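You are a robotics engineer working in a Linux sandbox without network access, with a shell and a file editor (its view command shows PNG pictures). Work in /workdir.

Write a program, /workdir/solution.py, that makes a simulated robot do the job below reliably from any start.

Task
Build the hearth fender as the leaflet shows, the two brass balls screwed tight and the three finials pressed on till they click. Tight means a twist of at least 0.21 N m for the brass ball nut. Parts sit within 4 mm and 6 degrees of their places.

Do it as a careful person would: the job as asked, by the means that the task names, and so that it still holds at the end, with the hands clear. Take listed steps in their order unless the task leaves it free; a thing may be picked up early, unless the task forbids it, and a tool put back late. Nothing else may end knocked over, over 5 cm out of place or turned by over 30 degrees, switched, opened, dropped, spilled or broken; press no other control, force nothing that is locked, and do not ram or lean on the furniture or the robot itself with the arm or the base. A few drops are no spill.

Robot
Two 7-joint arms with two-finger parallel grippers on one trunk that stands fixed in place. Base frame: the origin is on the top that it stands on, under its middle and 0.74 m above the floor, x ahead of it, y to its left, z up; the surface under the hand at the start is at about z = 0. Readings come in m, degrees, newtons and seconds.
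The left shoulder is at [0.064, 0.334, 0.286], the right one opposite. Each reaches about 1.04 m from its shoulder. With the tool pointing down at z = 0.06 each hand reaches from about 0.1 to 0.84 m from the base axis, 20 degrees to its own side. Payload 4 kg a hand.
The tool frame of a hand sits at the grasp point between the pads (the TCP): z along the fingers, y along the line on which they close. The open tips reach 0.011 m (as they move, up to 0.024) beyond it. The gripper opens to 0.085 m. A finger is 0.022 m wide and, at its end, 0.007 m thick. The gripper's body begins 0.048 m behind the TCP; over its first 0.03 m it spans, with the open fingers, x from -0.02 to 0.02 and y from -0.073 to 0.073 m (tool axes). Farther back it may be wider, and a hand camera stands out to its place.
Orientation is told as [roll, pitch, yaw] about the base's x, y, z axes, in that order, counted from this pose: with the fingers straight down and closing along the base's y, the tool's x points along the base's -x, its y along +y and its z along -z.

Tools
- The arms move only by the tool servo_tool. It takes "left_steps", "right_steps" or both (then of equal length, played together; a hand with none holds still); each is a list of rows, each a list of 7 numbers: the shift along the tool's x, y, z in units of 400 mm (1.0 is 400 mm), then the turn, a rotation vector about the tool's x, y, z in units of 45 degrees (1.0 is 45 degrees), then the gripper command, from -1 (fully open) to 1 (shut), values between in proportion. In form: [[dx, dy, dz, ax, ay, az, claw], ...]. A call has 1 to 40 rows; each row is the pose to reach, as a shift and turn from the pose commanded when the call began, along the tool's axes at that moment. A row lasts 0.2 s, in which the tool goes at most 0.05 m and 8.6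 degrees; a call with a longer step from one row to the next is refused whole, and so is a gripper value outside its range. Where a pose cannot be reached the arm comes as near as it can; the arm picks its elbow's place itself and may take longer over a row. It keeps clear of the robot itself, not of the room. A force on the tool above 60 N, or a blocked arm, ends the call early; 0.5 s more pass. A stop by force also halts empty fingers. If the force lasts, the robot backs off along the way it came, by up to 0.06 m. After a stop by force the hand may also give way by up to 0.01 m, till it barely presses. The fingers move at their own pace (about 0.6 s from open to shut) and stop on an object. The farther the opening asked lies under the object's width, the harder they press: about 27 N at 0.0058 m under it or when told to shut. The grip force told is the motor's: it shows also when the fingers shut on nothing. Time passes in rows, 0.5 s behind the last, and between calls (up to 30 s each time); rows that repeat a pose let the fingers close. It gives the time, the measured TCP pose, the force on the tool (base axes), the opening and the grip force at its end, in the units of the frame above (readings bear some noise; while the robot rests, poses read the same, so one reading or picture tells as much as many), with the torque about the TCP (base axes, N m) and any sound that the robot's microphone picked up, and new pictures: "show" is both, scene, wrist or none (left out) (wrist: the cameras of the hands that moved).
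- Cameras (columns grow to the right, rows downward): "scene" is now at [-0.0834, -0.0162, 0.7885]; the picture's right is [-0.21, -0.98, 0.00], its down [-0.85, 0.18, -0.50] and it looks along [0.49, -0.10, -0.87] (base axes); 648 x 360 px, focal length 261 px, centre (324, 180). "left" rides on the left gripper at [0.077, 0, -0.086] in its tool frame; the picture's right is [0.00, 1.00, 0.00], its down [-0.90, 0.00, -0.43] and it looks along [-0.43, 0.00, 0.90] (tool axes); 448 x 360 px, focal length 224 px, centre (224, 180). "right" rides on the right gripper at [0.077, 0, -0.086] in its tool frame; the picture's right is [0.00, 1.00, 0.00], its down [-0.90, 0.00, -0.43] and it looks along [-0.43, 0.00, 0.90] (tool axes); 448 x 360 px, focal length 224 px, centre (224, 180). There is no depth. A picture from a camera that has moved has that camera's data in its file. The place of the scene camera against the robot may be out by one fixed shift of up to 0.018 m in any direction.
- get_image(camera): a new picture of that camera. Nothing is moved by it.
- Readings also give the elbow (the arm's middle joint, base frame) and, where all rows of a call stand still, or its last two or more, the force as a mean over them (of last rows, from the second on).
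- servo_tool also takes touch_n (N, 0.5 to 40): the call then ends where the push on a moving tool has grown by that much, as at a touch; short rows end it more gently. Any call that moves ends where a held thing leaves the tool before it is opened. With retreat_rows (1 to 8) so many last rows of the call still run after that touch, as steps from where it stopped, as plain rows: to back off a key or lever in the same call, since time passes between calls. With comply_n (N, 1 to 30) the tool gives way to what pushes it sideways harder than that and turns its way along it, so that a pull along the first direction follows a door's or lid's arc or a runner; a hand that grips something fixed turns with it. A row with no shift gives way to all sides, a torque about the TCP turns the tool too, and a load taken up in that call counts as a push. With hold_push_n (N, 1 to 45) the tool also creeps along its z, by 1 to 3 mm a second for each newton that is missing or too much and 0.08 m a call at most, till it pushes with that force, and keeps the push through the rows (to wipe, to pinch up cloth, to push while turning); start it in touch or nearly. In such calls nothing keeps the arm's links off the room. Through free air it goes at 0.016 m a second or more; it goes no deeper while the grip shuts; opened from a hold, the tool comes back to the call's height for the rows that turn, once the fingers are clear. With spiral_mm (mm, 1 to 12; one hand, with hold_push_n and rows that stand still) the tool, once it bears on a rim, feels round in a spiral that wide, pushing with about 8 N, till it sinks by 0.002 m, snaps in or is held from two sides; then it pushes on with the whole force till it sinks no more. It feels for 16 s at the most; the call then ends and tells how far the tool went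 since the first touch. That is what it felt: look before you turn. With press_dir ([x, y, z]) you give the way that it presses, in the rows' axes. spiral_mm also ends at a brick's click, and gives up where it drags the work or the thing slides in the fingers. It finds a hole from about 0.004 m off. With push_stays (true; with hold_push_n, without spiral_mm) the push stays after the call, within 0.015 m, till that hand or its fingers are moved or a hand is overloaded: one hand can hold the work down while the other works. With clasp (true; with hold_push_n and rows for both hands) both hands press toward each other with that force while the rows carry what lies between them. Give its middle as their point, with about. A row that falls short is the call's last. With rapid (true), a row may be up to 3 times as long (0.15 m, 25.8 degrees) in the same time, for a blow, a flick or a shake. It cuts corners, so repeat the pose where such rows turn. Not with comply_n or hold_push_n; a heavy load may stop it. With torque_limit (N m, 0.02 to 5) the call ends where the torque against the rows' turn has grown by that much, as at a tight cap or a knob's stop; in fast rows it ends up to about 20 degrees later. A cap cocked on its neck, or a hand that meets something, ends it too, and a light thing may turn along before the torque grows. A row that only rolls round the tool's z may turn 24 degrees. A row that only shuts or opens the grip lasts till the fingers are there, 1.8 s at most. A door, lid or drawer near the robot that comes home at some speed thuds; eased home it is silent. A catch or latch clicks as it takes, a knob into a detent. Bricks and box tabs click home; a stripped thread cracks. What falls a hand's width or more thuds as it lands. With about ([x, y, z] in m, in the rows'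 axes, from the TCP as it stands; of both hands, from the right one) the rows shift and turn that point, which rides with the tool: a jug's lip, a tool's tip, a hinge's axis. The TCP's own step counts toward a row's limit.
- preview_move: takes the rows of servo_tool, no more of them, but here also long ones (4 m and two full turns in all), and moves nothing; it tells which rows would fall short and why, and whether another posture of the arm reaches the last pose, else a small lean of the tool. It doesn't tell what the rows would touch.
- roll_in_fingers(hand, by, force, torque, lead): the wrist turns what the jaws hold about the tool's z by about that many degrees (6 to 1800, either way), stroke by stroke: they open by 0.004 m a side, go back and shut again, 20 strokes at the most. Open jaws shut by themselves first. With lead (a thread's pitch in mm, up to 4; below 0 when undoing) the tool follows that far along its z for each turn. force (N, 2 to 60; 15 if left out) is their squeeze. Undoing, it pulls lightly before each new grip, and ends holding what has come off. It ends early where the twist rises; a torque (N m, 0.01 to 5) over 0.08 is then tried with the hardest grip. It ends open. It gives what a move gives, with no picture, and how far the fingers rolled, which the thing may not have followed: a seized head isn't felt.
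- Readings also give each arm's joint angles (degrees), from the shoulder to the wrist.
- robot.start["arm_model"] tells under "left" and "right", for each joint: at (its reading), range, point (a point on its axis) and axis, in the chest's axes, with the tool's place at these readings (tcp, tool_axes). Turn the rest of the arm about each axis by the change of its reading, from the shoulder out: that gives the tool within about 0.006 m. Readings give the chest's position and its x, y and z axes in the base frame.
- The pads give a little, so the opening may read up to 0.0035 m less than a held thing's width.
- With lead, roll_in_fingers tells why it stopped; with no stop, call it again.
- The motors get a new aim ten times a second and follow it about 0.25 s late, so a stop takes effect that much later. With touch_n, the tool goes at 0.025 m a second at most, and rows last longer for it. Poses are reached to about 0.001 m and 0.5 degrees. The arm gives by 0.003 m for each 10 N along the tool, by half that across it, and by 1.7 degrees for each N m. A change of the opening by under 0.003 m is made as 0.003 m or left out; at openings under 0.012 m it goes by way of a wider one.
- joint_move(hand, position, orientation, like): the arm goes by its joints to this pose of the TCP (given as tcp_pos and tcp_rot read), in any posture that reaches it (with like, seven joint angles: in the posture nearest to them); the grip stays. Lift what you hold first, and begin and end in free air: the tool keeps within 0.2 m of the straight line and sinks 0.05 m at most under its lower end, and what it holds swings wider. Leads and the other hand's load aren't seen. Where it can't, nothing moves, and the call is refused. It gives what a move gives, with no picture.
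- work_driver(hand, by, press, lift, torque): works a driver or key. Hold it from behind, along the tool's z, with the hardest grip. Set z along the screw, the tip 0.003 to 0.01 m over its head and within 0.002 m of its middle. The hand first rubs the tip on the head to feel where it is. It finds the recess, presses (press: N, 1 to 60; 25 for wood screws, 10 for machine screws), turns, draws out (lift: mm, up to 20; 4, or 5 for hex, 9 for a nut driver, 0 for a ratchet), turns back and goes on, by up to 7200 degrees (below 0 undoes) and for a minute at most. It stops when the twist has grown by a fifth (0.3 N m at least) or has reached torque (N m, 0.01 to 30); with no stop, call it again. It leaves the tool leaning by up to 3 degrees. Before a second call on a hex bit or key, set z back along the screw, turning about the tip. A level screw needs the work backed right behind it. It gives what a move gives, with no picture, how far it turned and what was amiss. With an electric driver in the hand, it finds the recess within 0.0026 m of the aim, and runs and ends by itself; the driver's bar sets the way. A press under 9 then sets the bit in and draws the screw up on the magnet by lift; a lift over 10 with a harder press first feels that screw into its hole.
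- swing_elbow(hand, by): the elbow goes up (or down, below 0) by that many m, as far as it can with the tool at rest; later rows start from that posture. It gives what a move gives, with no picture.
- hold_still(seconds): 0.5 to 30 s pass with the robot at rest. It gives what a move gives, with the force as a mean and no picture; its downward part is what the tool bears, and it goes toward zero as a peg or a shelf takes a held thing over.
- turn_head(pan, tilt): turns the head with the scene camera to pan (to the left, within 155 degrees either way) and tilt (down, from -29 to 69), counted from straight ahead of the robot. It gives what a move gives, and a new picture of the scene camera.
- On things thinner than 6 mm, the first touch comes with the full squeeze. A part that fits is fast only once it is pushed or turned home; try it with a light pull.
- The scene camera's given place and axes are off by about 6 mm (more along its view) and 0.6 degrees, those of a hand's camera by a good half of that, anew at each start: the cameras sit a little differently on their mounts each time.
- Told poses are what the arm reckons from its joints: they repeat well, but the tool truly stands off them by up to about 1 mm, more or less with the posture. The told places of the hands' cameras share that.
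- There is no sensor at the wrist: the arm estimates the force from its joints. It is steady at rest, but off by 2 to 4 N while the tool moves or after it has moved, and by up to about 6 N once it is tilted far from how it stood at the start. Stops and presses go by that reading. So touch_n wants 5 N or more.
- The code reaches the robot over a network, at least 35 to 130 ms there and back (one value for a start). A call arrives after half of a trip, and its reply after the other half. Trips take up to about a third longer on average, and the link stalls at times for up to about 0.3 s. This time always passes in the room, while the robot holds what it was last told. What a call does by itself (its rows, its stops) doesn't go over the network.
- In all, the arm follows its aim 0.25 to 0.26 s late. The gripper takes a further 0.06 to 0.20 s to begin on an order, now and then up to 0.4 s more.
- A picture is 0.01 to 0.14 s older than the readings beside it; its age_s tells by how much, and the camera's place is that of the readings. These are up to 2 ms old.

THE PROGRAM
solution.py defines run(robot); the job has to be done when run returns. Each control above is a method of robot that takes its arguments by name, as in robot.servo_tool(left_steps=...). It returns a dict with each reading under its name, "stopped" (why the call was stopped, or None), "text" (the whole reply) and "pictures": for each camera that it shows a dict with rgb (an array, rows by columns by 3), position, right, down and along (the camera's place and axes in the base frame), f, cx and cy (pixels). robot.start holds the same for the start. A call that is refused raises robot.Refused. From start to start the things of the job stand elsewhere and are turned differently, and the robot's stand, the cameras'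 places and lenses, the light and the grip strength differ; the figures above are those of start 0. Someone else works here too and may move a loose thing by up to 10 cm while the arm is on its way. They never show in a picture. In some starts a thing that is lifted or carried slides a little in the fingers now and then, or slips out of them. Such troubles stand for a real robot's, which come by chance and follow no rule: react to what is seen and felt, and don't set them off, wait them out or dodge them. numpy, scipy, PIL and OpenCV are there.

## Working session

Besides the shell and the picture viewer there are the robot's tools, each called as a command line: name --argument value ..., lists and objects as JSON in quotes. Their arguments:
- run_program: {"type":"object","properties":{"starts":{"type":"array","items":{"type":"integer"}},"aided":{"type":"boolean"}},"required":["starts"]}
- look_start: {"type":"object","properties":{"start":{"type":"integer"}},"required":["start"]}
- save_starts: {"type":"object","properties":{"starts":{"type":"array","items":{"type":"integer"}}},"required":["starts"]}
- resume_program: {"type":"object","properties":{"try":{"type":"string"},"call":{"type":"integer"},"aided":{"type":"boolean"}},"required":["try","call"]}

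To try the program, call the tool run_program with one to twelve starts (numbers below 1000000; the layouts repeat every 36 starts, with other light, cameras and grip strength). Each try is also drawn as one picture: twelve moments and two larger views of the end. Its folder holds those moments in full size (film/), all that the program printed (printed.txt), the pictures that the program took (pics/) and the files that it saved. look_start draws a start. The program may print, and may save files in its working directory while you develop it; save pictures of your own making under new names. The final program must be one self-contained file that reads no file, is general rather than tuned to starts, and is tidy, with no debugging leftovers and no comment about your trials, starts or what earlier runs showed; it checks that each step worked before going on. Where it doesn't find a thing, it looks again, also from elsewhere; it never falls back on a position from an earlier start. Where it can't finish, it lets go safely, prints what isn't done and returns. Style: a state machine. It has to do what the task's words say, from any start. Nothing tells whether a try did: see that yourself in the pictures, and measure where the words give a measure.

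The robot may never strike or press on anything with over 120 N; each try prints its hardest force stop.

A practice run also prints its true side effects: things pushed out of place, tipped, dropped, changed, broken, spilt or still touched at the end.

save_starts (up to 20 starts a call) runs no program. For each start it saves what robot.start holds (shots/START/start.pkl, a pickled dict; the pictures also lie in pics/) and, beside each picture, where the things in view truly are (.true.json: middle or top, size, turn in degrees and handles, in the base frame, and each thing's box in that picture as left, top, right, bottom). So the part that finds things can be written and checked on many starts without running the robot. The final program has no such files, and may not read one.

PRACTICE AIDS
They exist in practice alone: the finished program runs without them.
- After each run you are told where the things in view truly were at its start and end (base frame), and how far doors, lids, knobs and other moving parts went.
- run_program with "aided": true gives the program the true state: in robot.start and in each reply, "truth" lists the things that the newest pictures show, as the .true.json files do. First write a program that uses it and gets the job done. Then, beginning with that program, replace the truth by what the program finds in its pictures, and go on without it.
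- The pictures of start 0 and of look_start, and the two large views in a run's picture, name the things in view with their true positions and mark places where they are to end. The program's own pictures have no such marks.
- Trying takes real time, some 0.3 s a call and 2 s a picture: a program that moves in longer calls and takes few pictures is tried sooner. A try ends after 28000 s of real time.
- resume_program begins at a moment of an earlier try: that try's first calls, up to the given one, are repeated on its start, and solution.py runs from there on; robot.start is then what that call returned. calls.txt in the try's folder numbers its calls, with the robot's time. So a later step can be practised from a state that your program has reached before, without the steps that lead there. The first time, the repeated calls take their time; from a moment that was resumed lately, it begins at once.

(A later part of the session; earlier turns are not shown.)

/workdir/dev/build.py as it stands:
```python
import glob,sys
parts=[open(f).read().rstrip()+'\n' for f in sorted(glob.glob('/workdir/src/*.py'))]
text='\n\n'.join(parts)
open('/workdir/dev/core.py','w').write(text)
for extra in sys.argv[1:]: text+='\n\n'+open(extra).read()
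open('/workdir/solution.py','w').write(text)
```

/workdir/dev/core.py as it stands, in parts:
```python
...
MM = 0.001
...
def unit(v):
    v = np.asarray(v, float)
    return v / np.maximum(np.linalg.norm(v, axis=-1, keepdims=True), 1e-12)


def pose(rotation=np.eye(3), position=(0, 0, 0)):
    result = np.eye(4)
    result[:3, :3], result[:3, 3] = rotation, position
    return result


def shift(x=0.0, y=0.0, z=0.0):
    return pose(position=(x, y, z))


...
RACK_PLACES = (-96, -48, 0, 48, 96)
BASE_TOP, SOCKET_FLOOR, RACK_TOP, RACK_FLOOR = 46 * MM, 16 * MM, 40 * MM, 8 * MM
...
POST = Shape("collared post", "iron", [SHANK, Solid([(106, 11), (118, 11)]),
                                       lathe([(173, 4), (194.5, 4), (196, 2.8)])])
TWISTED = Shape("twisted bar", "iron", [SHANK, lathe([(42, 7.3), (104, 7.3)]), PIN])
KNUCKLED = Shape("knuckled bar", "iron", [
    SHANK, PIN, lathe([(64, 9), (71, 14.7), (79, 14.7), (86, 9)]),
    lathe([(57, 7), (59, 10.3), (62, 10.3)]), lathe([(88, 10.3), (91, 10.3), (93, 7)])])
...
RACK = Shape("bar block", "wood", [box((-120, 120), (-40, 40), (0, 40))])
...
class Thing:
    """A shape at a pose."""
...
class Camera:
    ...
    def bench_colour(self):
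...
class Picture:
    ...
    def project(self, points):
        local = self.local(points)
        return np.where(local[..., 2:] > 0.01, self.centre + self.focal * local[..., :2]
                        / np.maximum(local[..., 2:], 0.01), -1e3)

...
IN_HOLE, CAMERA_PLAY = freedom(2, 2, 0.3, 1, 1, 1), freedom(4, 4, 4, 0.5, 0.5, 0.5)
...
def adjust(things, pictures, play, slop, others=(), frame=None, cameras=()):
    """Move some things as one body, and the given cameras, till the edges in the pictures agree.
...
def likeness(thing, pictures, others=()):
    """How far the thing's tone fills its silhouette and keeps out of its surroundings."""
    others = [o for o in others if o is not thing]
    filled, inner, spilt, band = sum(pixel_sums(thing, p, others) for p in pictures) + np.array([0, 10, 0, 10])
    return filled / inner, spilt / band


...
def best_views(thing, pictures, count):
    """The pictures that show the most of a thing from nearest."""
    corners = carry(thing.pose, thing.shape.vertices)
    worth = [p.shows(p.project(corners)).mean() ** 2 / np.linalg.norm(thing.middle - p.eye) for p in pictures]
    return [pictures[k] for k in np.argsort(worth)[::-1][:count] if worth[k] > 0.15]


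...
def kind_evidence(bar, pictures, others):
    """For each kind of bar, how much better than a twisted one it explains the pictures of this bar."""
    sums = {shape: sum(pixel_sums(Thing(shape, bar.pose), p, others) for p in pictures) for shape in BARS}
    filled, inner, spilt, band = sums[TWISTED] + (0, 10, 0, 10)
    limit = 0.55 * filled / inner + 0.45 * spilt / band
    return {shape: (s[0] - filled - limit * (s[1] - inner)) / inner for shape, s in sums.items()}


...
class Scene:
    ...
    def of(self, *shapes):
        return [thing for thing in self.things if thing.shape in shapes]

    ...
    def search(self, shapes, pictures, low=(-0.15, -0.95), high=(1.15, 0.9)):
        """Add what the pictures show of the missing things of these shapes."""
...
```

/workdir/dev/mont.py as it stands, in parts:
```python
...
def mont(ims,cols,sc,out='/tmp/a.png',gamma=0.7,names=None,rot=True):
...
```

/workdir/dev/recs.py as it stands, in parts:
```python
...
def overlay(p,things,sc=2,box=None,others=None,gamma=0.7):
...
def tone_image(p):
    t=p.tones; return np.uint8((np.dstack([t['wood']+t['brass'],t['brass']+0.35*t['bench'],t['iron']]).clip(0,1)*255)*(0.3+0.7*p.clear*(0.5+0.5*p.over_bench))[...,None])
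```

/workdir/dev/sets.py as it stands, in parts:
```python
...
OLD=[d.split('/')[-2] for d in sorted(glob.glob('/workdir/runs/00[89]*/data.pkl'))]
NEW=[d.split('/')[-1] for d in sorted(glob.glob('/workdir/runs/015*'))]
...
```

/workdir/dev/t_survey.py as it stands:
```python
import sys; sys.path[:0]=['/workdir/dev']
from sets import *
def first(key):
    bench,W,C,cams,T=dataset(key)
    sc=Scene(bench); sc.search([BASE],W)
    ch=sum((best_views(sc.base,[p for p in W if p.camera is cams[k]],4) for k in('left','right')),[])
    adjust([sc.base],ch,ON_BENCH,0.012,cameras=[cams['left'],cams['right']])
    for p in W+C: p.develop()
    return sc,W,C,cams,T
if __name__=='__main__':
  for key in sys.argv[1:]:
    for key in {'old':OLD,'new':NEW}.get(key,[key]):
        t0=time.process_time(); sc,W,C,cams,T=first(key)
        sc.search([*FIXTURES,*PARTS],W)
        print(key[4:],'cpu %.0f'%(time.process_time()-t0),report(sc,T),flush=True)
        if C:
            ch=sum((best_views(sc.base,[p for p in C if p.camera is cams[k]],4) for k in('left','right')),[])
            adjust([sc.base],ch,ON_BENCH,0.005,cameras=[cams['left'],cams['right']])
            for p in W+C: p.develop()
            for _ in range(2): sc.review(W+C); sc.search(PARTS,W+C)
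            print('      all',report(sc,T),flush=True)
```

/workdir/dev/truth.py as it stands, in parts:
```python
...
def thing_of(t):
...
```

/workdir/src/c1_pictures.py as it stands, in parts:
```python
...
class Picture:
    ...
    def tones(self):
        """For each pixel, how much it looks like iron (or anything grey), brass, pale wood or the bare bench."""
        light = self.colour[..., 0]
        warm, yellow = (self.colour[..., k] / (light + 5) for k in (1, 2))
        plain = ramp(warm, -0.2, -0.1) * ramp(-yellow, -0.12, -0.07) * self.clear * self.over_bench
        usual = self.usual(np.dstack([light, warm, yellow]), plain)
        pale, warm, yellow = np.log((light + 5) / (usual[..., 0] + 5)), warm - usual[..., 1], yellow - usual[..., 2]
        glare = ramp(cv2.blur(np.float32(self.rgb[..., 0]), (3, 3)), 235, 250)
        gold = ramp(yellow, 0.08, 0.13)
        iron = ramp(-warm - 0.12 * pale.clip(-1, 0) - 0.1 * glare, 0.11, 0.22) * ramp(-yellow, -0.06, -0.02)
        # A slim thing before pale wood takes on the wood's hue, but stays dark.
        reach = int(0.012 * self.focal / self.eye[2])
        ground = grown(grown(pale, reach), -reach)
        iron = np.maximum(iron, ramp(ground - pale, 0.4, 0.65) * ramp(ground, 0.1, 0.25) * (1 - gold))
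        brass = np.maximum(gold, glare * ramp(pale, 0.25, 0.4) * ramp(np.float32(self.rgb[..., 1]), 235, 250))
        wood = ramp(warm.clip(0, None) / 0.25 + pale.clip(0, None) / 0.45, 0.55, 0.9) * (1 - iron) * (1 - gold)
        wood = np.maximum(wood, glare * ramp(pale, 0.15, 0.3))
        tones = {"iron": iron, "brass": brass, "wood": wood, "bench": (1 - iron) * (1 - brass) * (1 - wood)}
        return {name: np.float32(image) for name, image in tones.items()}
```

View /tmp/a.png

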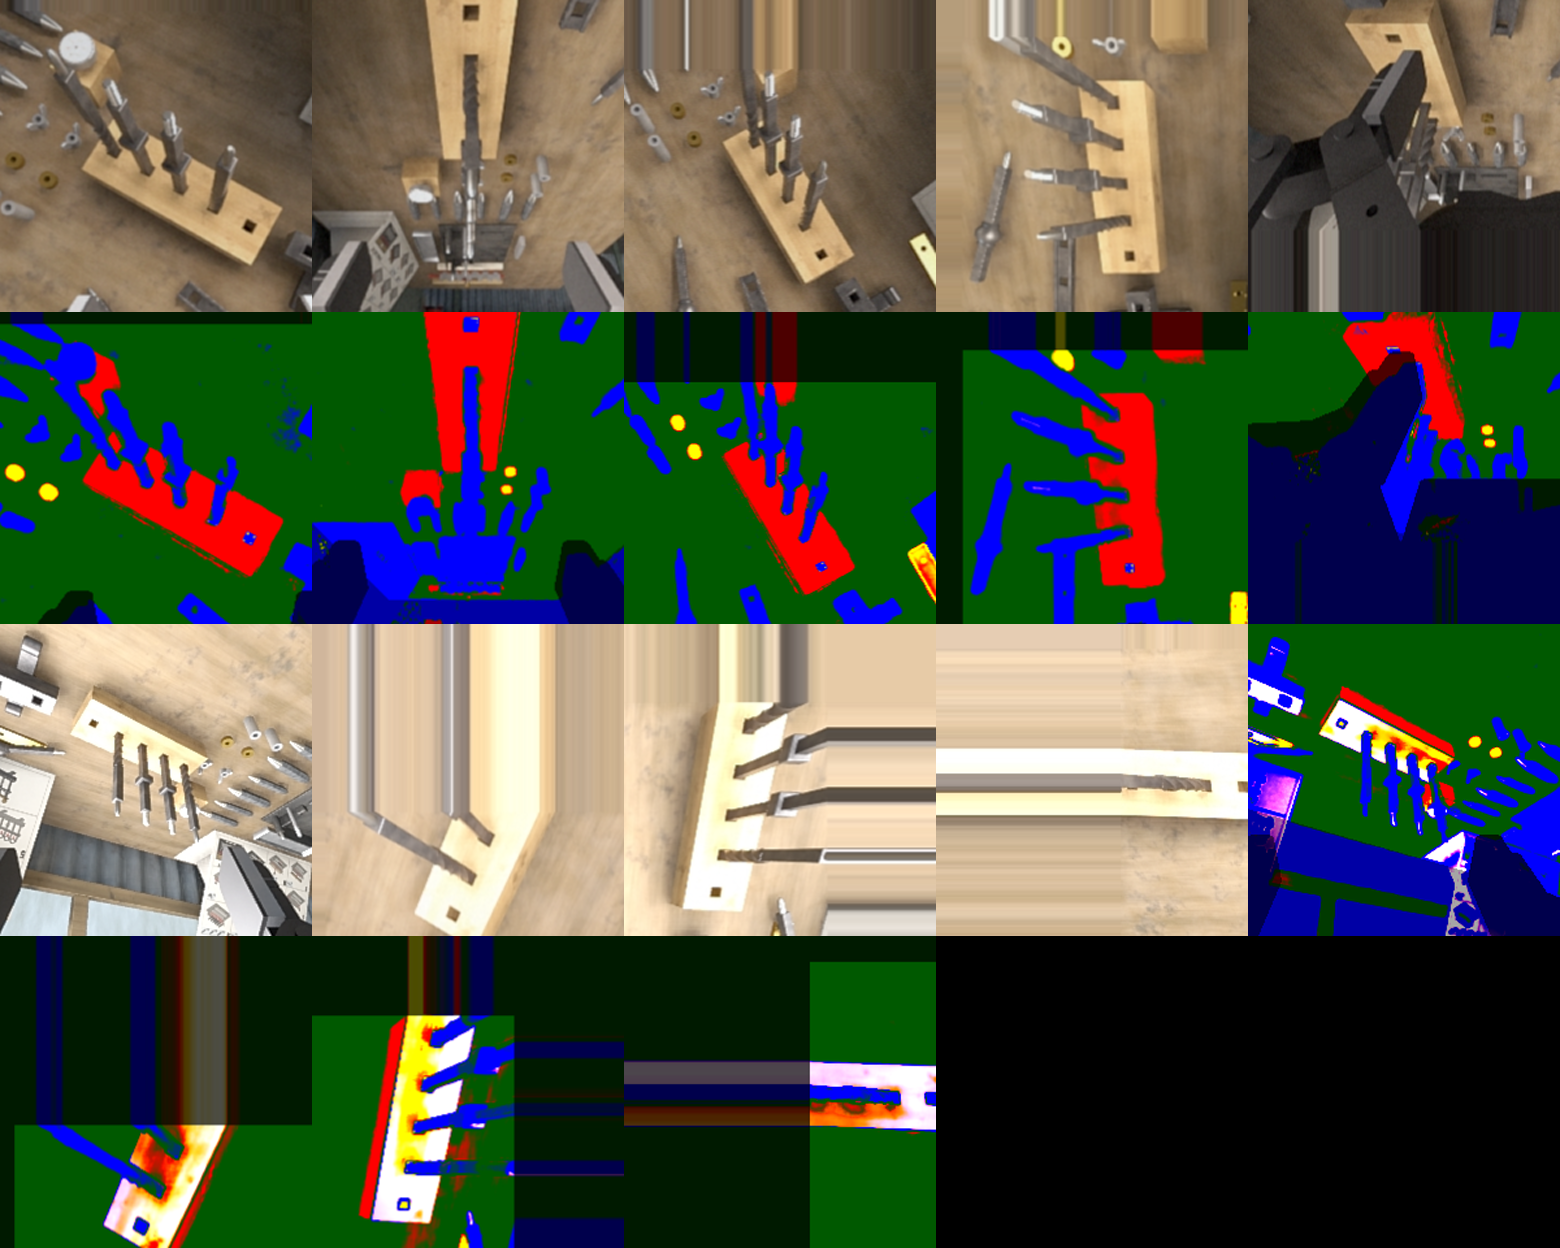

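```bash
cd /workdir && python3 - <<'E'
s=open('src/c1_pictures.py').read()
s=s.replace('''        tones = {"iron": iron,''','''        tones = {"iron": np.minimum(iron, 1 - glare / 2),''')
open('src/c1_pictures.py','w').write(s)
E
python3 dev/build.py; cat > /tmp/w/r2.py <<'E'
import sys; sys.path[:0]=['/workdir/dev']
from t_survey import *
for key in {'old':OLD,'new':NEW}[sys.argv[1]]:
    sc,W,C,cams,T=first(key); sc.search([RACK],W); rack=sc.of(RACK)[0]; known=sc.things
    bars = [Thing(TWISTED, rack.pose @ shift(x * MM, 0, RACK_FLOOR)) for x in RACK_PLACES]
    tr=[min([(np.linalg.norm(b.middle-t['centre']),t['name'][0]) for t in T]+[(0.02,'-')])[1] for b in bars]
    cw=lambda p:abs(unit(p.eye-bars[2].middle)@rack.pose[:3,1])
    views=best_views(bars[2],[p for p in W if cw(p)>0.25],4); out=[]
    for bar,k in zip(bars,tr):
        others = [t for t in known + bars if t not in (rack, bar)]
        if not views: break
        adjust([bar], views, IN_HOLE, 4 * MM, others + [rack], bar.pose)
        f,s=likeness(bar, views, others); ev=kind_evidence(bar, views, others)
        out.append('%s %2.0f/%2.0f p%+3.0f k%+3.0f'%(k,100*f,100*s,100*ev[POST],100*ev[KNUCKLED]))
    print(key[9:],'%.2f'%rack.score,len(views),' | '.join(out),flush=True)
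E
(python3 /tmp/w/r2.py old > /tmp/w/o1.txt 2>&1 &) ; python3 /tmp/w/r2.py new 2>&1; sleep 45; cat /tmp/w/o1.txt
```

```text
0 0.73 3 -  9/ 0 p -0 k -1 | t 61/ 1 p -4 k -4 | c 74/ 4 p +5 k -5 | c 79/ 5 p +4 k -6 | t 70/ 0 p -3 k -8
1 0.71 4 t 70/ 7 p -5 k -3 | c 72/ 5 p +5 k -6 | c 64/ 6 p +4 k -5 | t 67/ 5 p -4 k -4 | - 13/ 6 p -0 k +0
10 0.74 3 -  7/ 0 p -1 k -1 | t 66/ 0 p -3 k -8 | c 69/ 6 p +8 k -8 | c 70/ 5 p +5 k -8 | t 61/ 1 p -3 k -6
11 0.74 4 - 11/ 1 p -1 k -1 | t 42/ 1 p -3 k -2 | c 57/ 7 p +3 k -4 | c 71/ 9 p +2 k -5 | t 66/ 5 p -4 k -5
12 0.80 4 t 71/ 7 p -6 k -5 | c 74/ 8 p +4 k -4 | c 73/10 p +3 k -4 | t 54/ 3 p -1 k -4 | - 25/ 7 p +1 k -3
2 0.76 4 -  6/ 2 p -1 k -1 | t 60/ 3 p -3 k -3 | c 73/ 5 p +4 k -4 | c 75/ 4 p +3 k -5 | t 66/ 3 p -4 k -4
3 0.75 4 - 19/15 p -0 k +0 | t 69/10 p -4 k -3 | c 78/ 6 p +5 k -5 | c 77/ 7 p +6 k -5 | t 71/ 9 p -5 k -5
4 0.54 2 - 10/ 0 p -1 k -1 | t 68/ 4 p -4 k -7 | c 80/12 p +4 k -9 | c 77/11 p +3 k -6 | t  0/ 0 p +0 k +0
7 0.79 4 - 17/10 p -1 k -3 | t 70/10 p -2 k -5 | c 83/12 p +3 k -6 | c 80/11 p +5 k -7 | t 66/ 3 p -3 k -4
8 0.57 4 - 14/10 p -2 k -2 | t 68/ 5 p -6 k -6 | c 76/ 5 p +5 k -7 | c 79/ 4 p +4 k -5 | t 79/ 4 p -5 k -6
0 0.74 3 -  9/ 0 p -0 k -1 | t 67/ 1 p -4 k -4 | c 77/ 6 p +3 k -4 | c 77/ 6 p +4 k -4 | t 70/ 0 p -4 k -4
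13 0.77 3 - 20/20 p -2 k +3 | t 68/15 p -7 k -1 | c 61/16 p +5 k -2 | c 70/20 p +3 k +1 | t 62/19 p -2 k -0
5 0.53 2 t 66/13 p +0 k -8 | c 87/15 p +4 k +0 | c 85/10 p +4 k -6 | t 81/ 1 p -3 k -7 | - 11/ 0 p -1 k -1
17 0.70 2 -  9/ 0 p -1 k -1 | t 82/ 7 p -3 k -8 | c 89/ 7 p +4 k -5 | c 75/ 3 p +2 k -3 | t 43/ 0 p +2 k +1
19 0.49 3 t 67/12 p -2 k -7 | c 78/ 8 p +4 k -6 | c 79/ 8 p +7 k -5 | t 79/ 1 p -3 k -5 | -  5/ 4 p -0 k -1
21 0.69 3 -  5/ 0 p -0 k -0 | t 76/ 2 p -5 k -6 | c 80/ 4 p +3 k -8 | c 80/ 7 p +4 k -4 | t 40/ 4 p -0 k -2
23 0.69 3 t 71/ 4 p -5 k -8 | c 76/ 5 p +5 k -6 | c 79/ 4 p +5 k -6 | t 65/ 0 p -4 k -3 | -  7/ 2 p -1 k -1
26 0.73 3 t 64/ 1 p -1 k -2 | c 69/ 3 p +5 k -6 | c 70/ 4 p +5 k -6 | t 67/ 2 p -3 k -6 | - 11/10 p -1 k -1
28 0.65 2 -  8/ 0 p -1 k -1 | t 81/ 1 p -6 k-10 | c 85/ 6 p +9 k -7 | c 87/ 6 p +6 k -7 | t 77/ 7 p -4 k -5
29 0.73 2 -  9/ 0 p -1 k -1 | t 77/ 0 p -4 k -5 | c 82/ 3 p +3 k -5 | c 81/ 4 p +4 k -6 | t 63/ 0 p +0 k -7
30 0.72 2 -  6/ 0 p -0 k -0 | t 73/12 p -4 k -5 | c 79/ 4 p +5 k -5 | c 78/ 3 p +4 k -4 | t 68/ 0 p -1 k -2
32 0.31 3 -  5/ 8 p -0 k -1 | t 53/26 p +0 k -1 | c 57/26 p +3 k +0 | c 56/27 p +1 k +0 | t 46/ 8 p -0 k +1
33 0.69 3 - 27/23 p -1 k +1 | t 68/13 p -2 k +1 | c 81/ 6 p +3 k -0 | c 75/ 8 p +2 k +0 | t 70/ 9 p -5 k -2
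6 0.62 3 t 72/ 8 p -4 k -5 | c 77/ 5 p +3 k -5 | c 74/ 4 p +4 k -4 | t 67/ 1 p -7 k -8 | -  6/ 0 p -0 k -1
9 0.68 3 - 12/ 0 p -1 k -1 | t 74/ 0 p -6 k -9 | c 66/ 6 p +6 k -5 | c 64/ 4 p +4 k -7 | t 67/ 5 p -4 k -8
```

```bash
cd /workdir && cat > /tmp/w/r3.py <<'E'
import sys; sys.path[:0]=['/workdir/dev']
from t_survey import *
ims=[]
for key in sys.argv[1:]:
    sc,W,C,cams,T=first(key); sc.search([RACK],W); rack=sc.of(RACK)[0]
    V=best_views(rack,W,4); print([ (p.side,p.camera.bench_colour().round(2).tolist()) for p in V])
    ims+=[overlay(p,[rack],1) for p in V]+[tone_image(p) for p in V]
mont(ims,4,1,rot=False,gamma=1)
E
python3 /tmp/w/r3.py 009_start32 009_start19
```

```text
[('left', [1.2899999618530273, 1.0399999618530273, 0.75]), ('left', [1.2899999618530273, 1.0399999618530273, 0.75]), ('left', [1.2899999618530273, 1.0399999618530273, 0.75]), ('left', [1.2899999618530273, 1.0399999618530273, 0.75])]
[('right', [1.2599999904632568, 1.059999942779541, 0.75]), ('right', [1.2599999904632568, 1.059999942779541, 0.75]), ('left', [1.3700000047683716, 1.0700000524520874, 0.6800000071525574]), ('right', [1.2599999904632568, 1.059999942779541, 0.75])]
```

View /tmp/a.png

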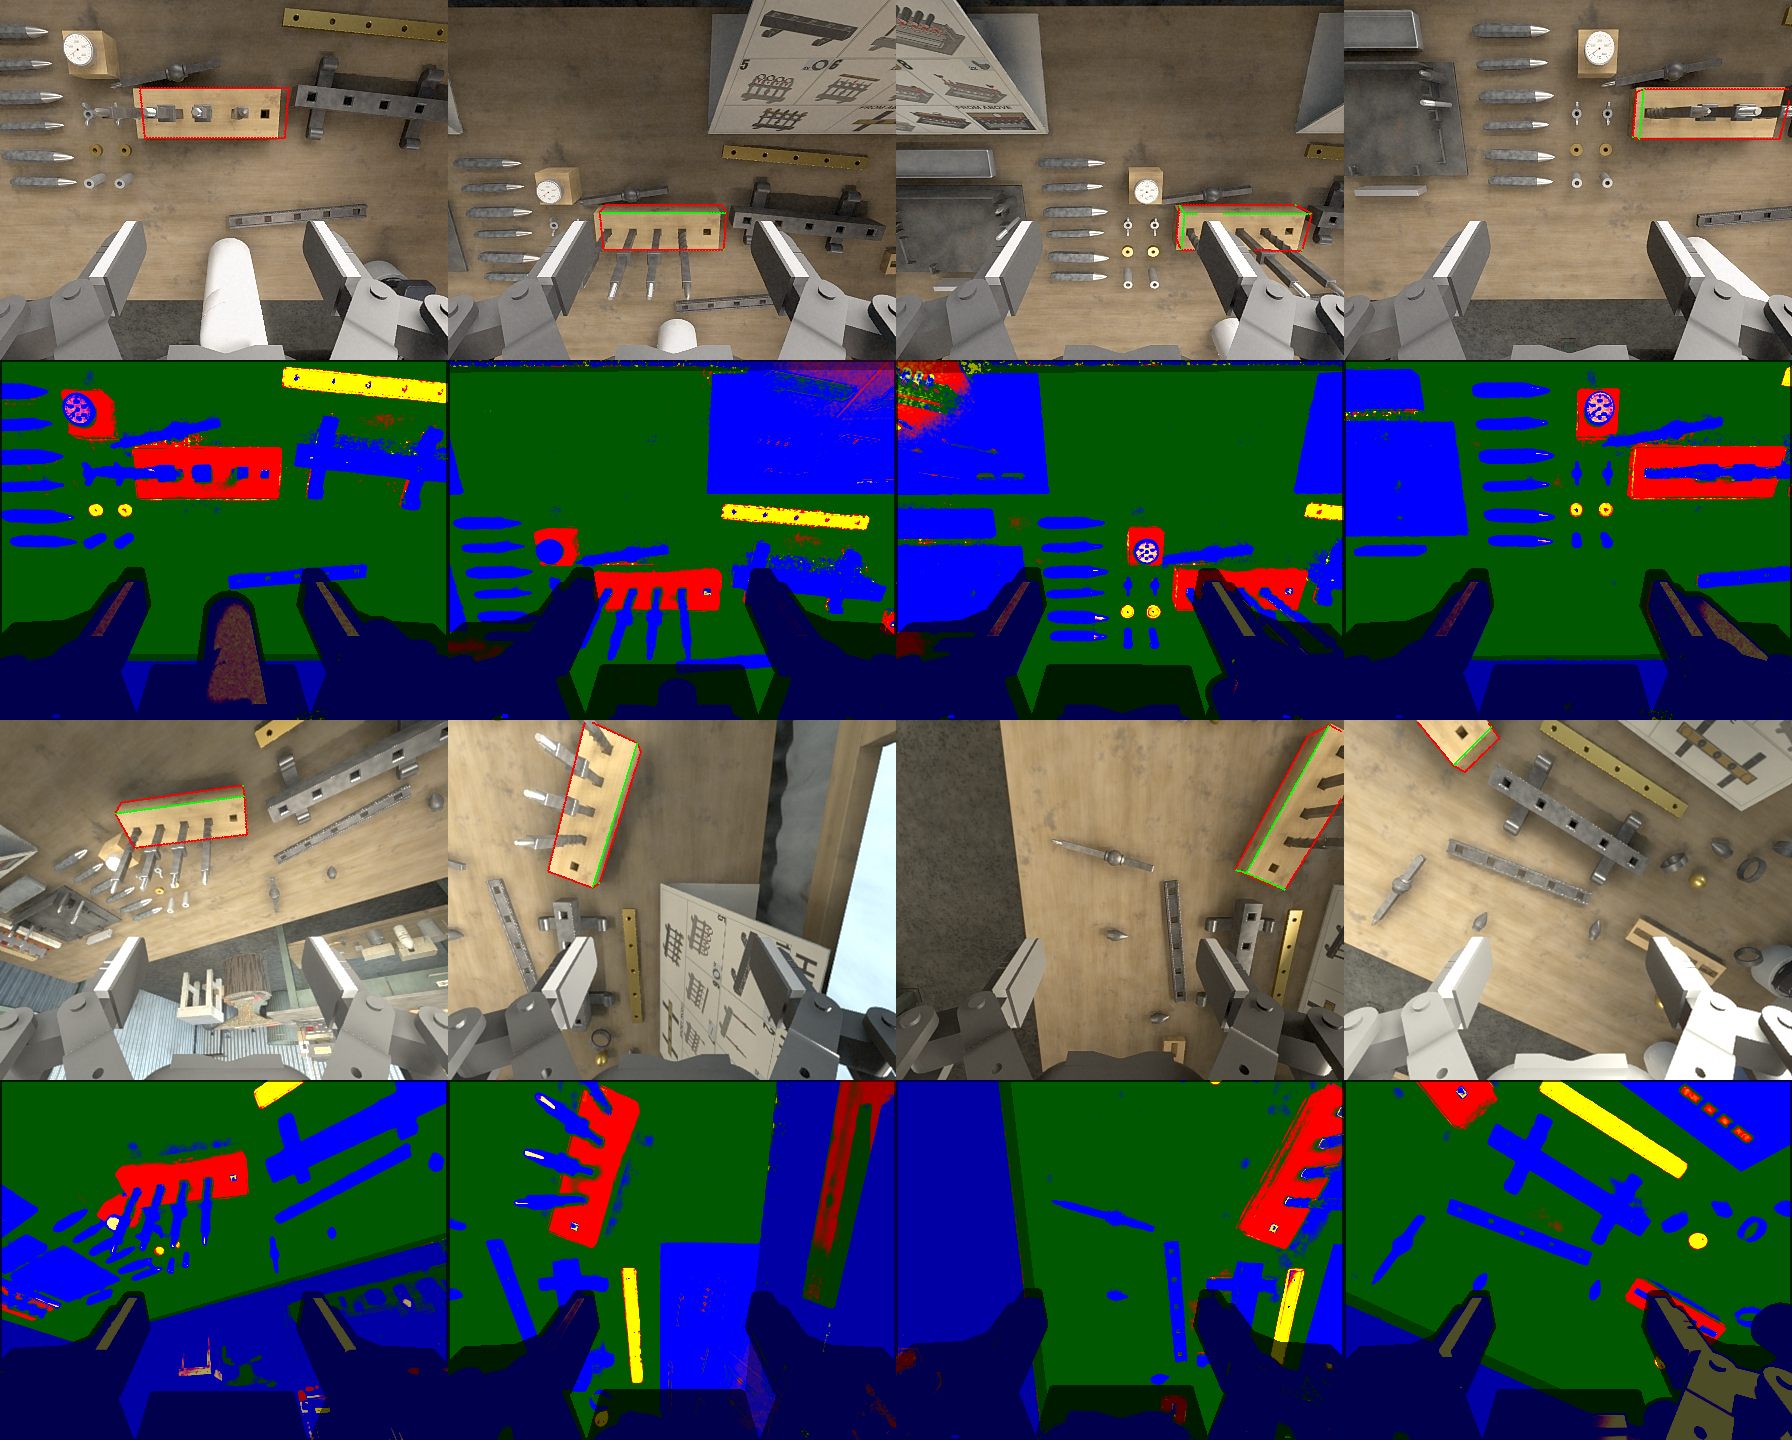

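```bash
cd /workdir && cat > /tmp/w/r4.py <<'E'
import sys; sys.path[:0]=['/workdir/dev']
from t_survey import *
ims=[]
for key in sys.argv[1:]:
    sc,W,C,cams,T=first(key); t=[t for t in T if t['name']=='knuckled bar'][0]; k=thing_of(t); print(key,t['centre'],t['yaw'],t['tilt'])
    V=best_views(k,W,3)
    for f in (lambda p:np.uint8(255*(p.rgb/255)**0.7),tone_image):
        for p in V: ims.append(cv2.getRectSubPix(f(p),(150,150),tuple(map(float,p.project(k.middle)))))
mont(ims,6,2,rot=False,gamma=1)
E
python3 /tmp/w/r4.py 008_start5 009_start6 008_start13 009_start33
```

```text
008_start5 [0.383, 0.41, 0.052] 121.0 97
009_start6 [0.486, -0.025, 0.03] -171.0 76
008_start13 [0.63, -0.15, 0.015] 113.0 90
009_start33 [0.561, -0.161, 0.013] 106.0 95
```

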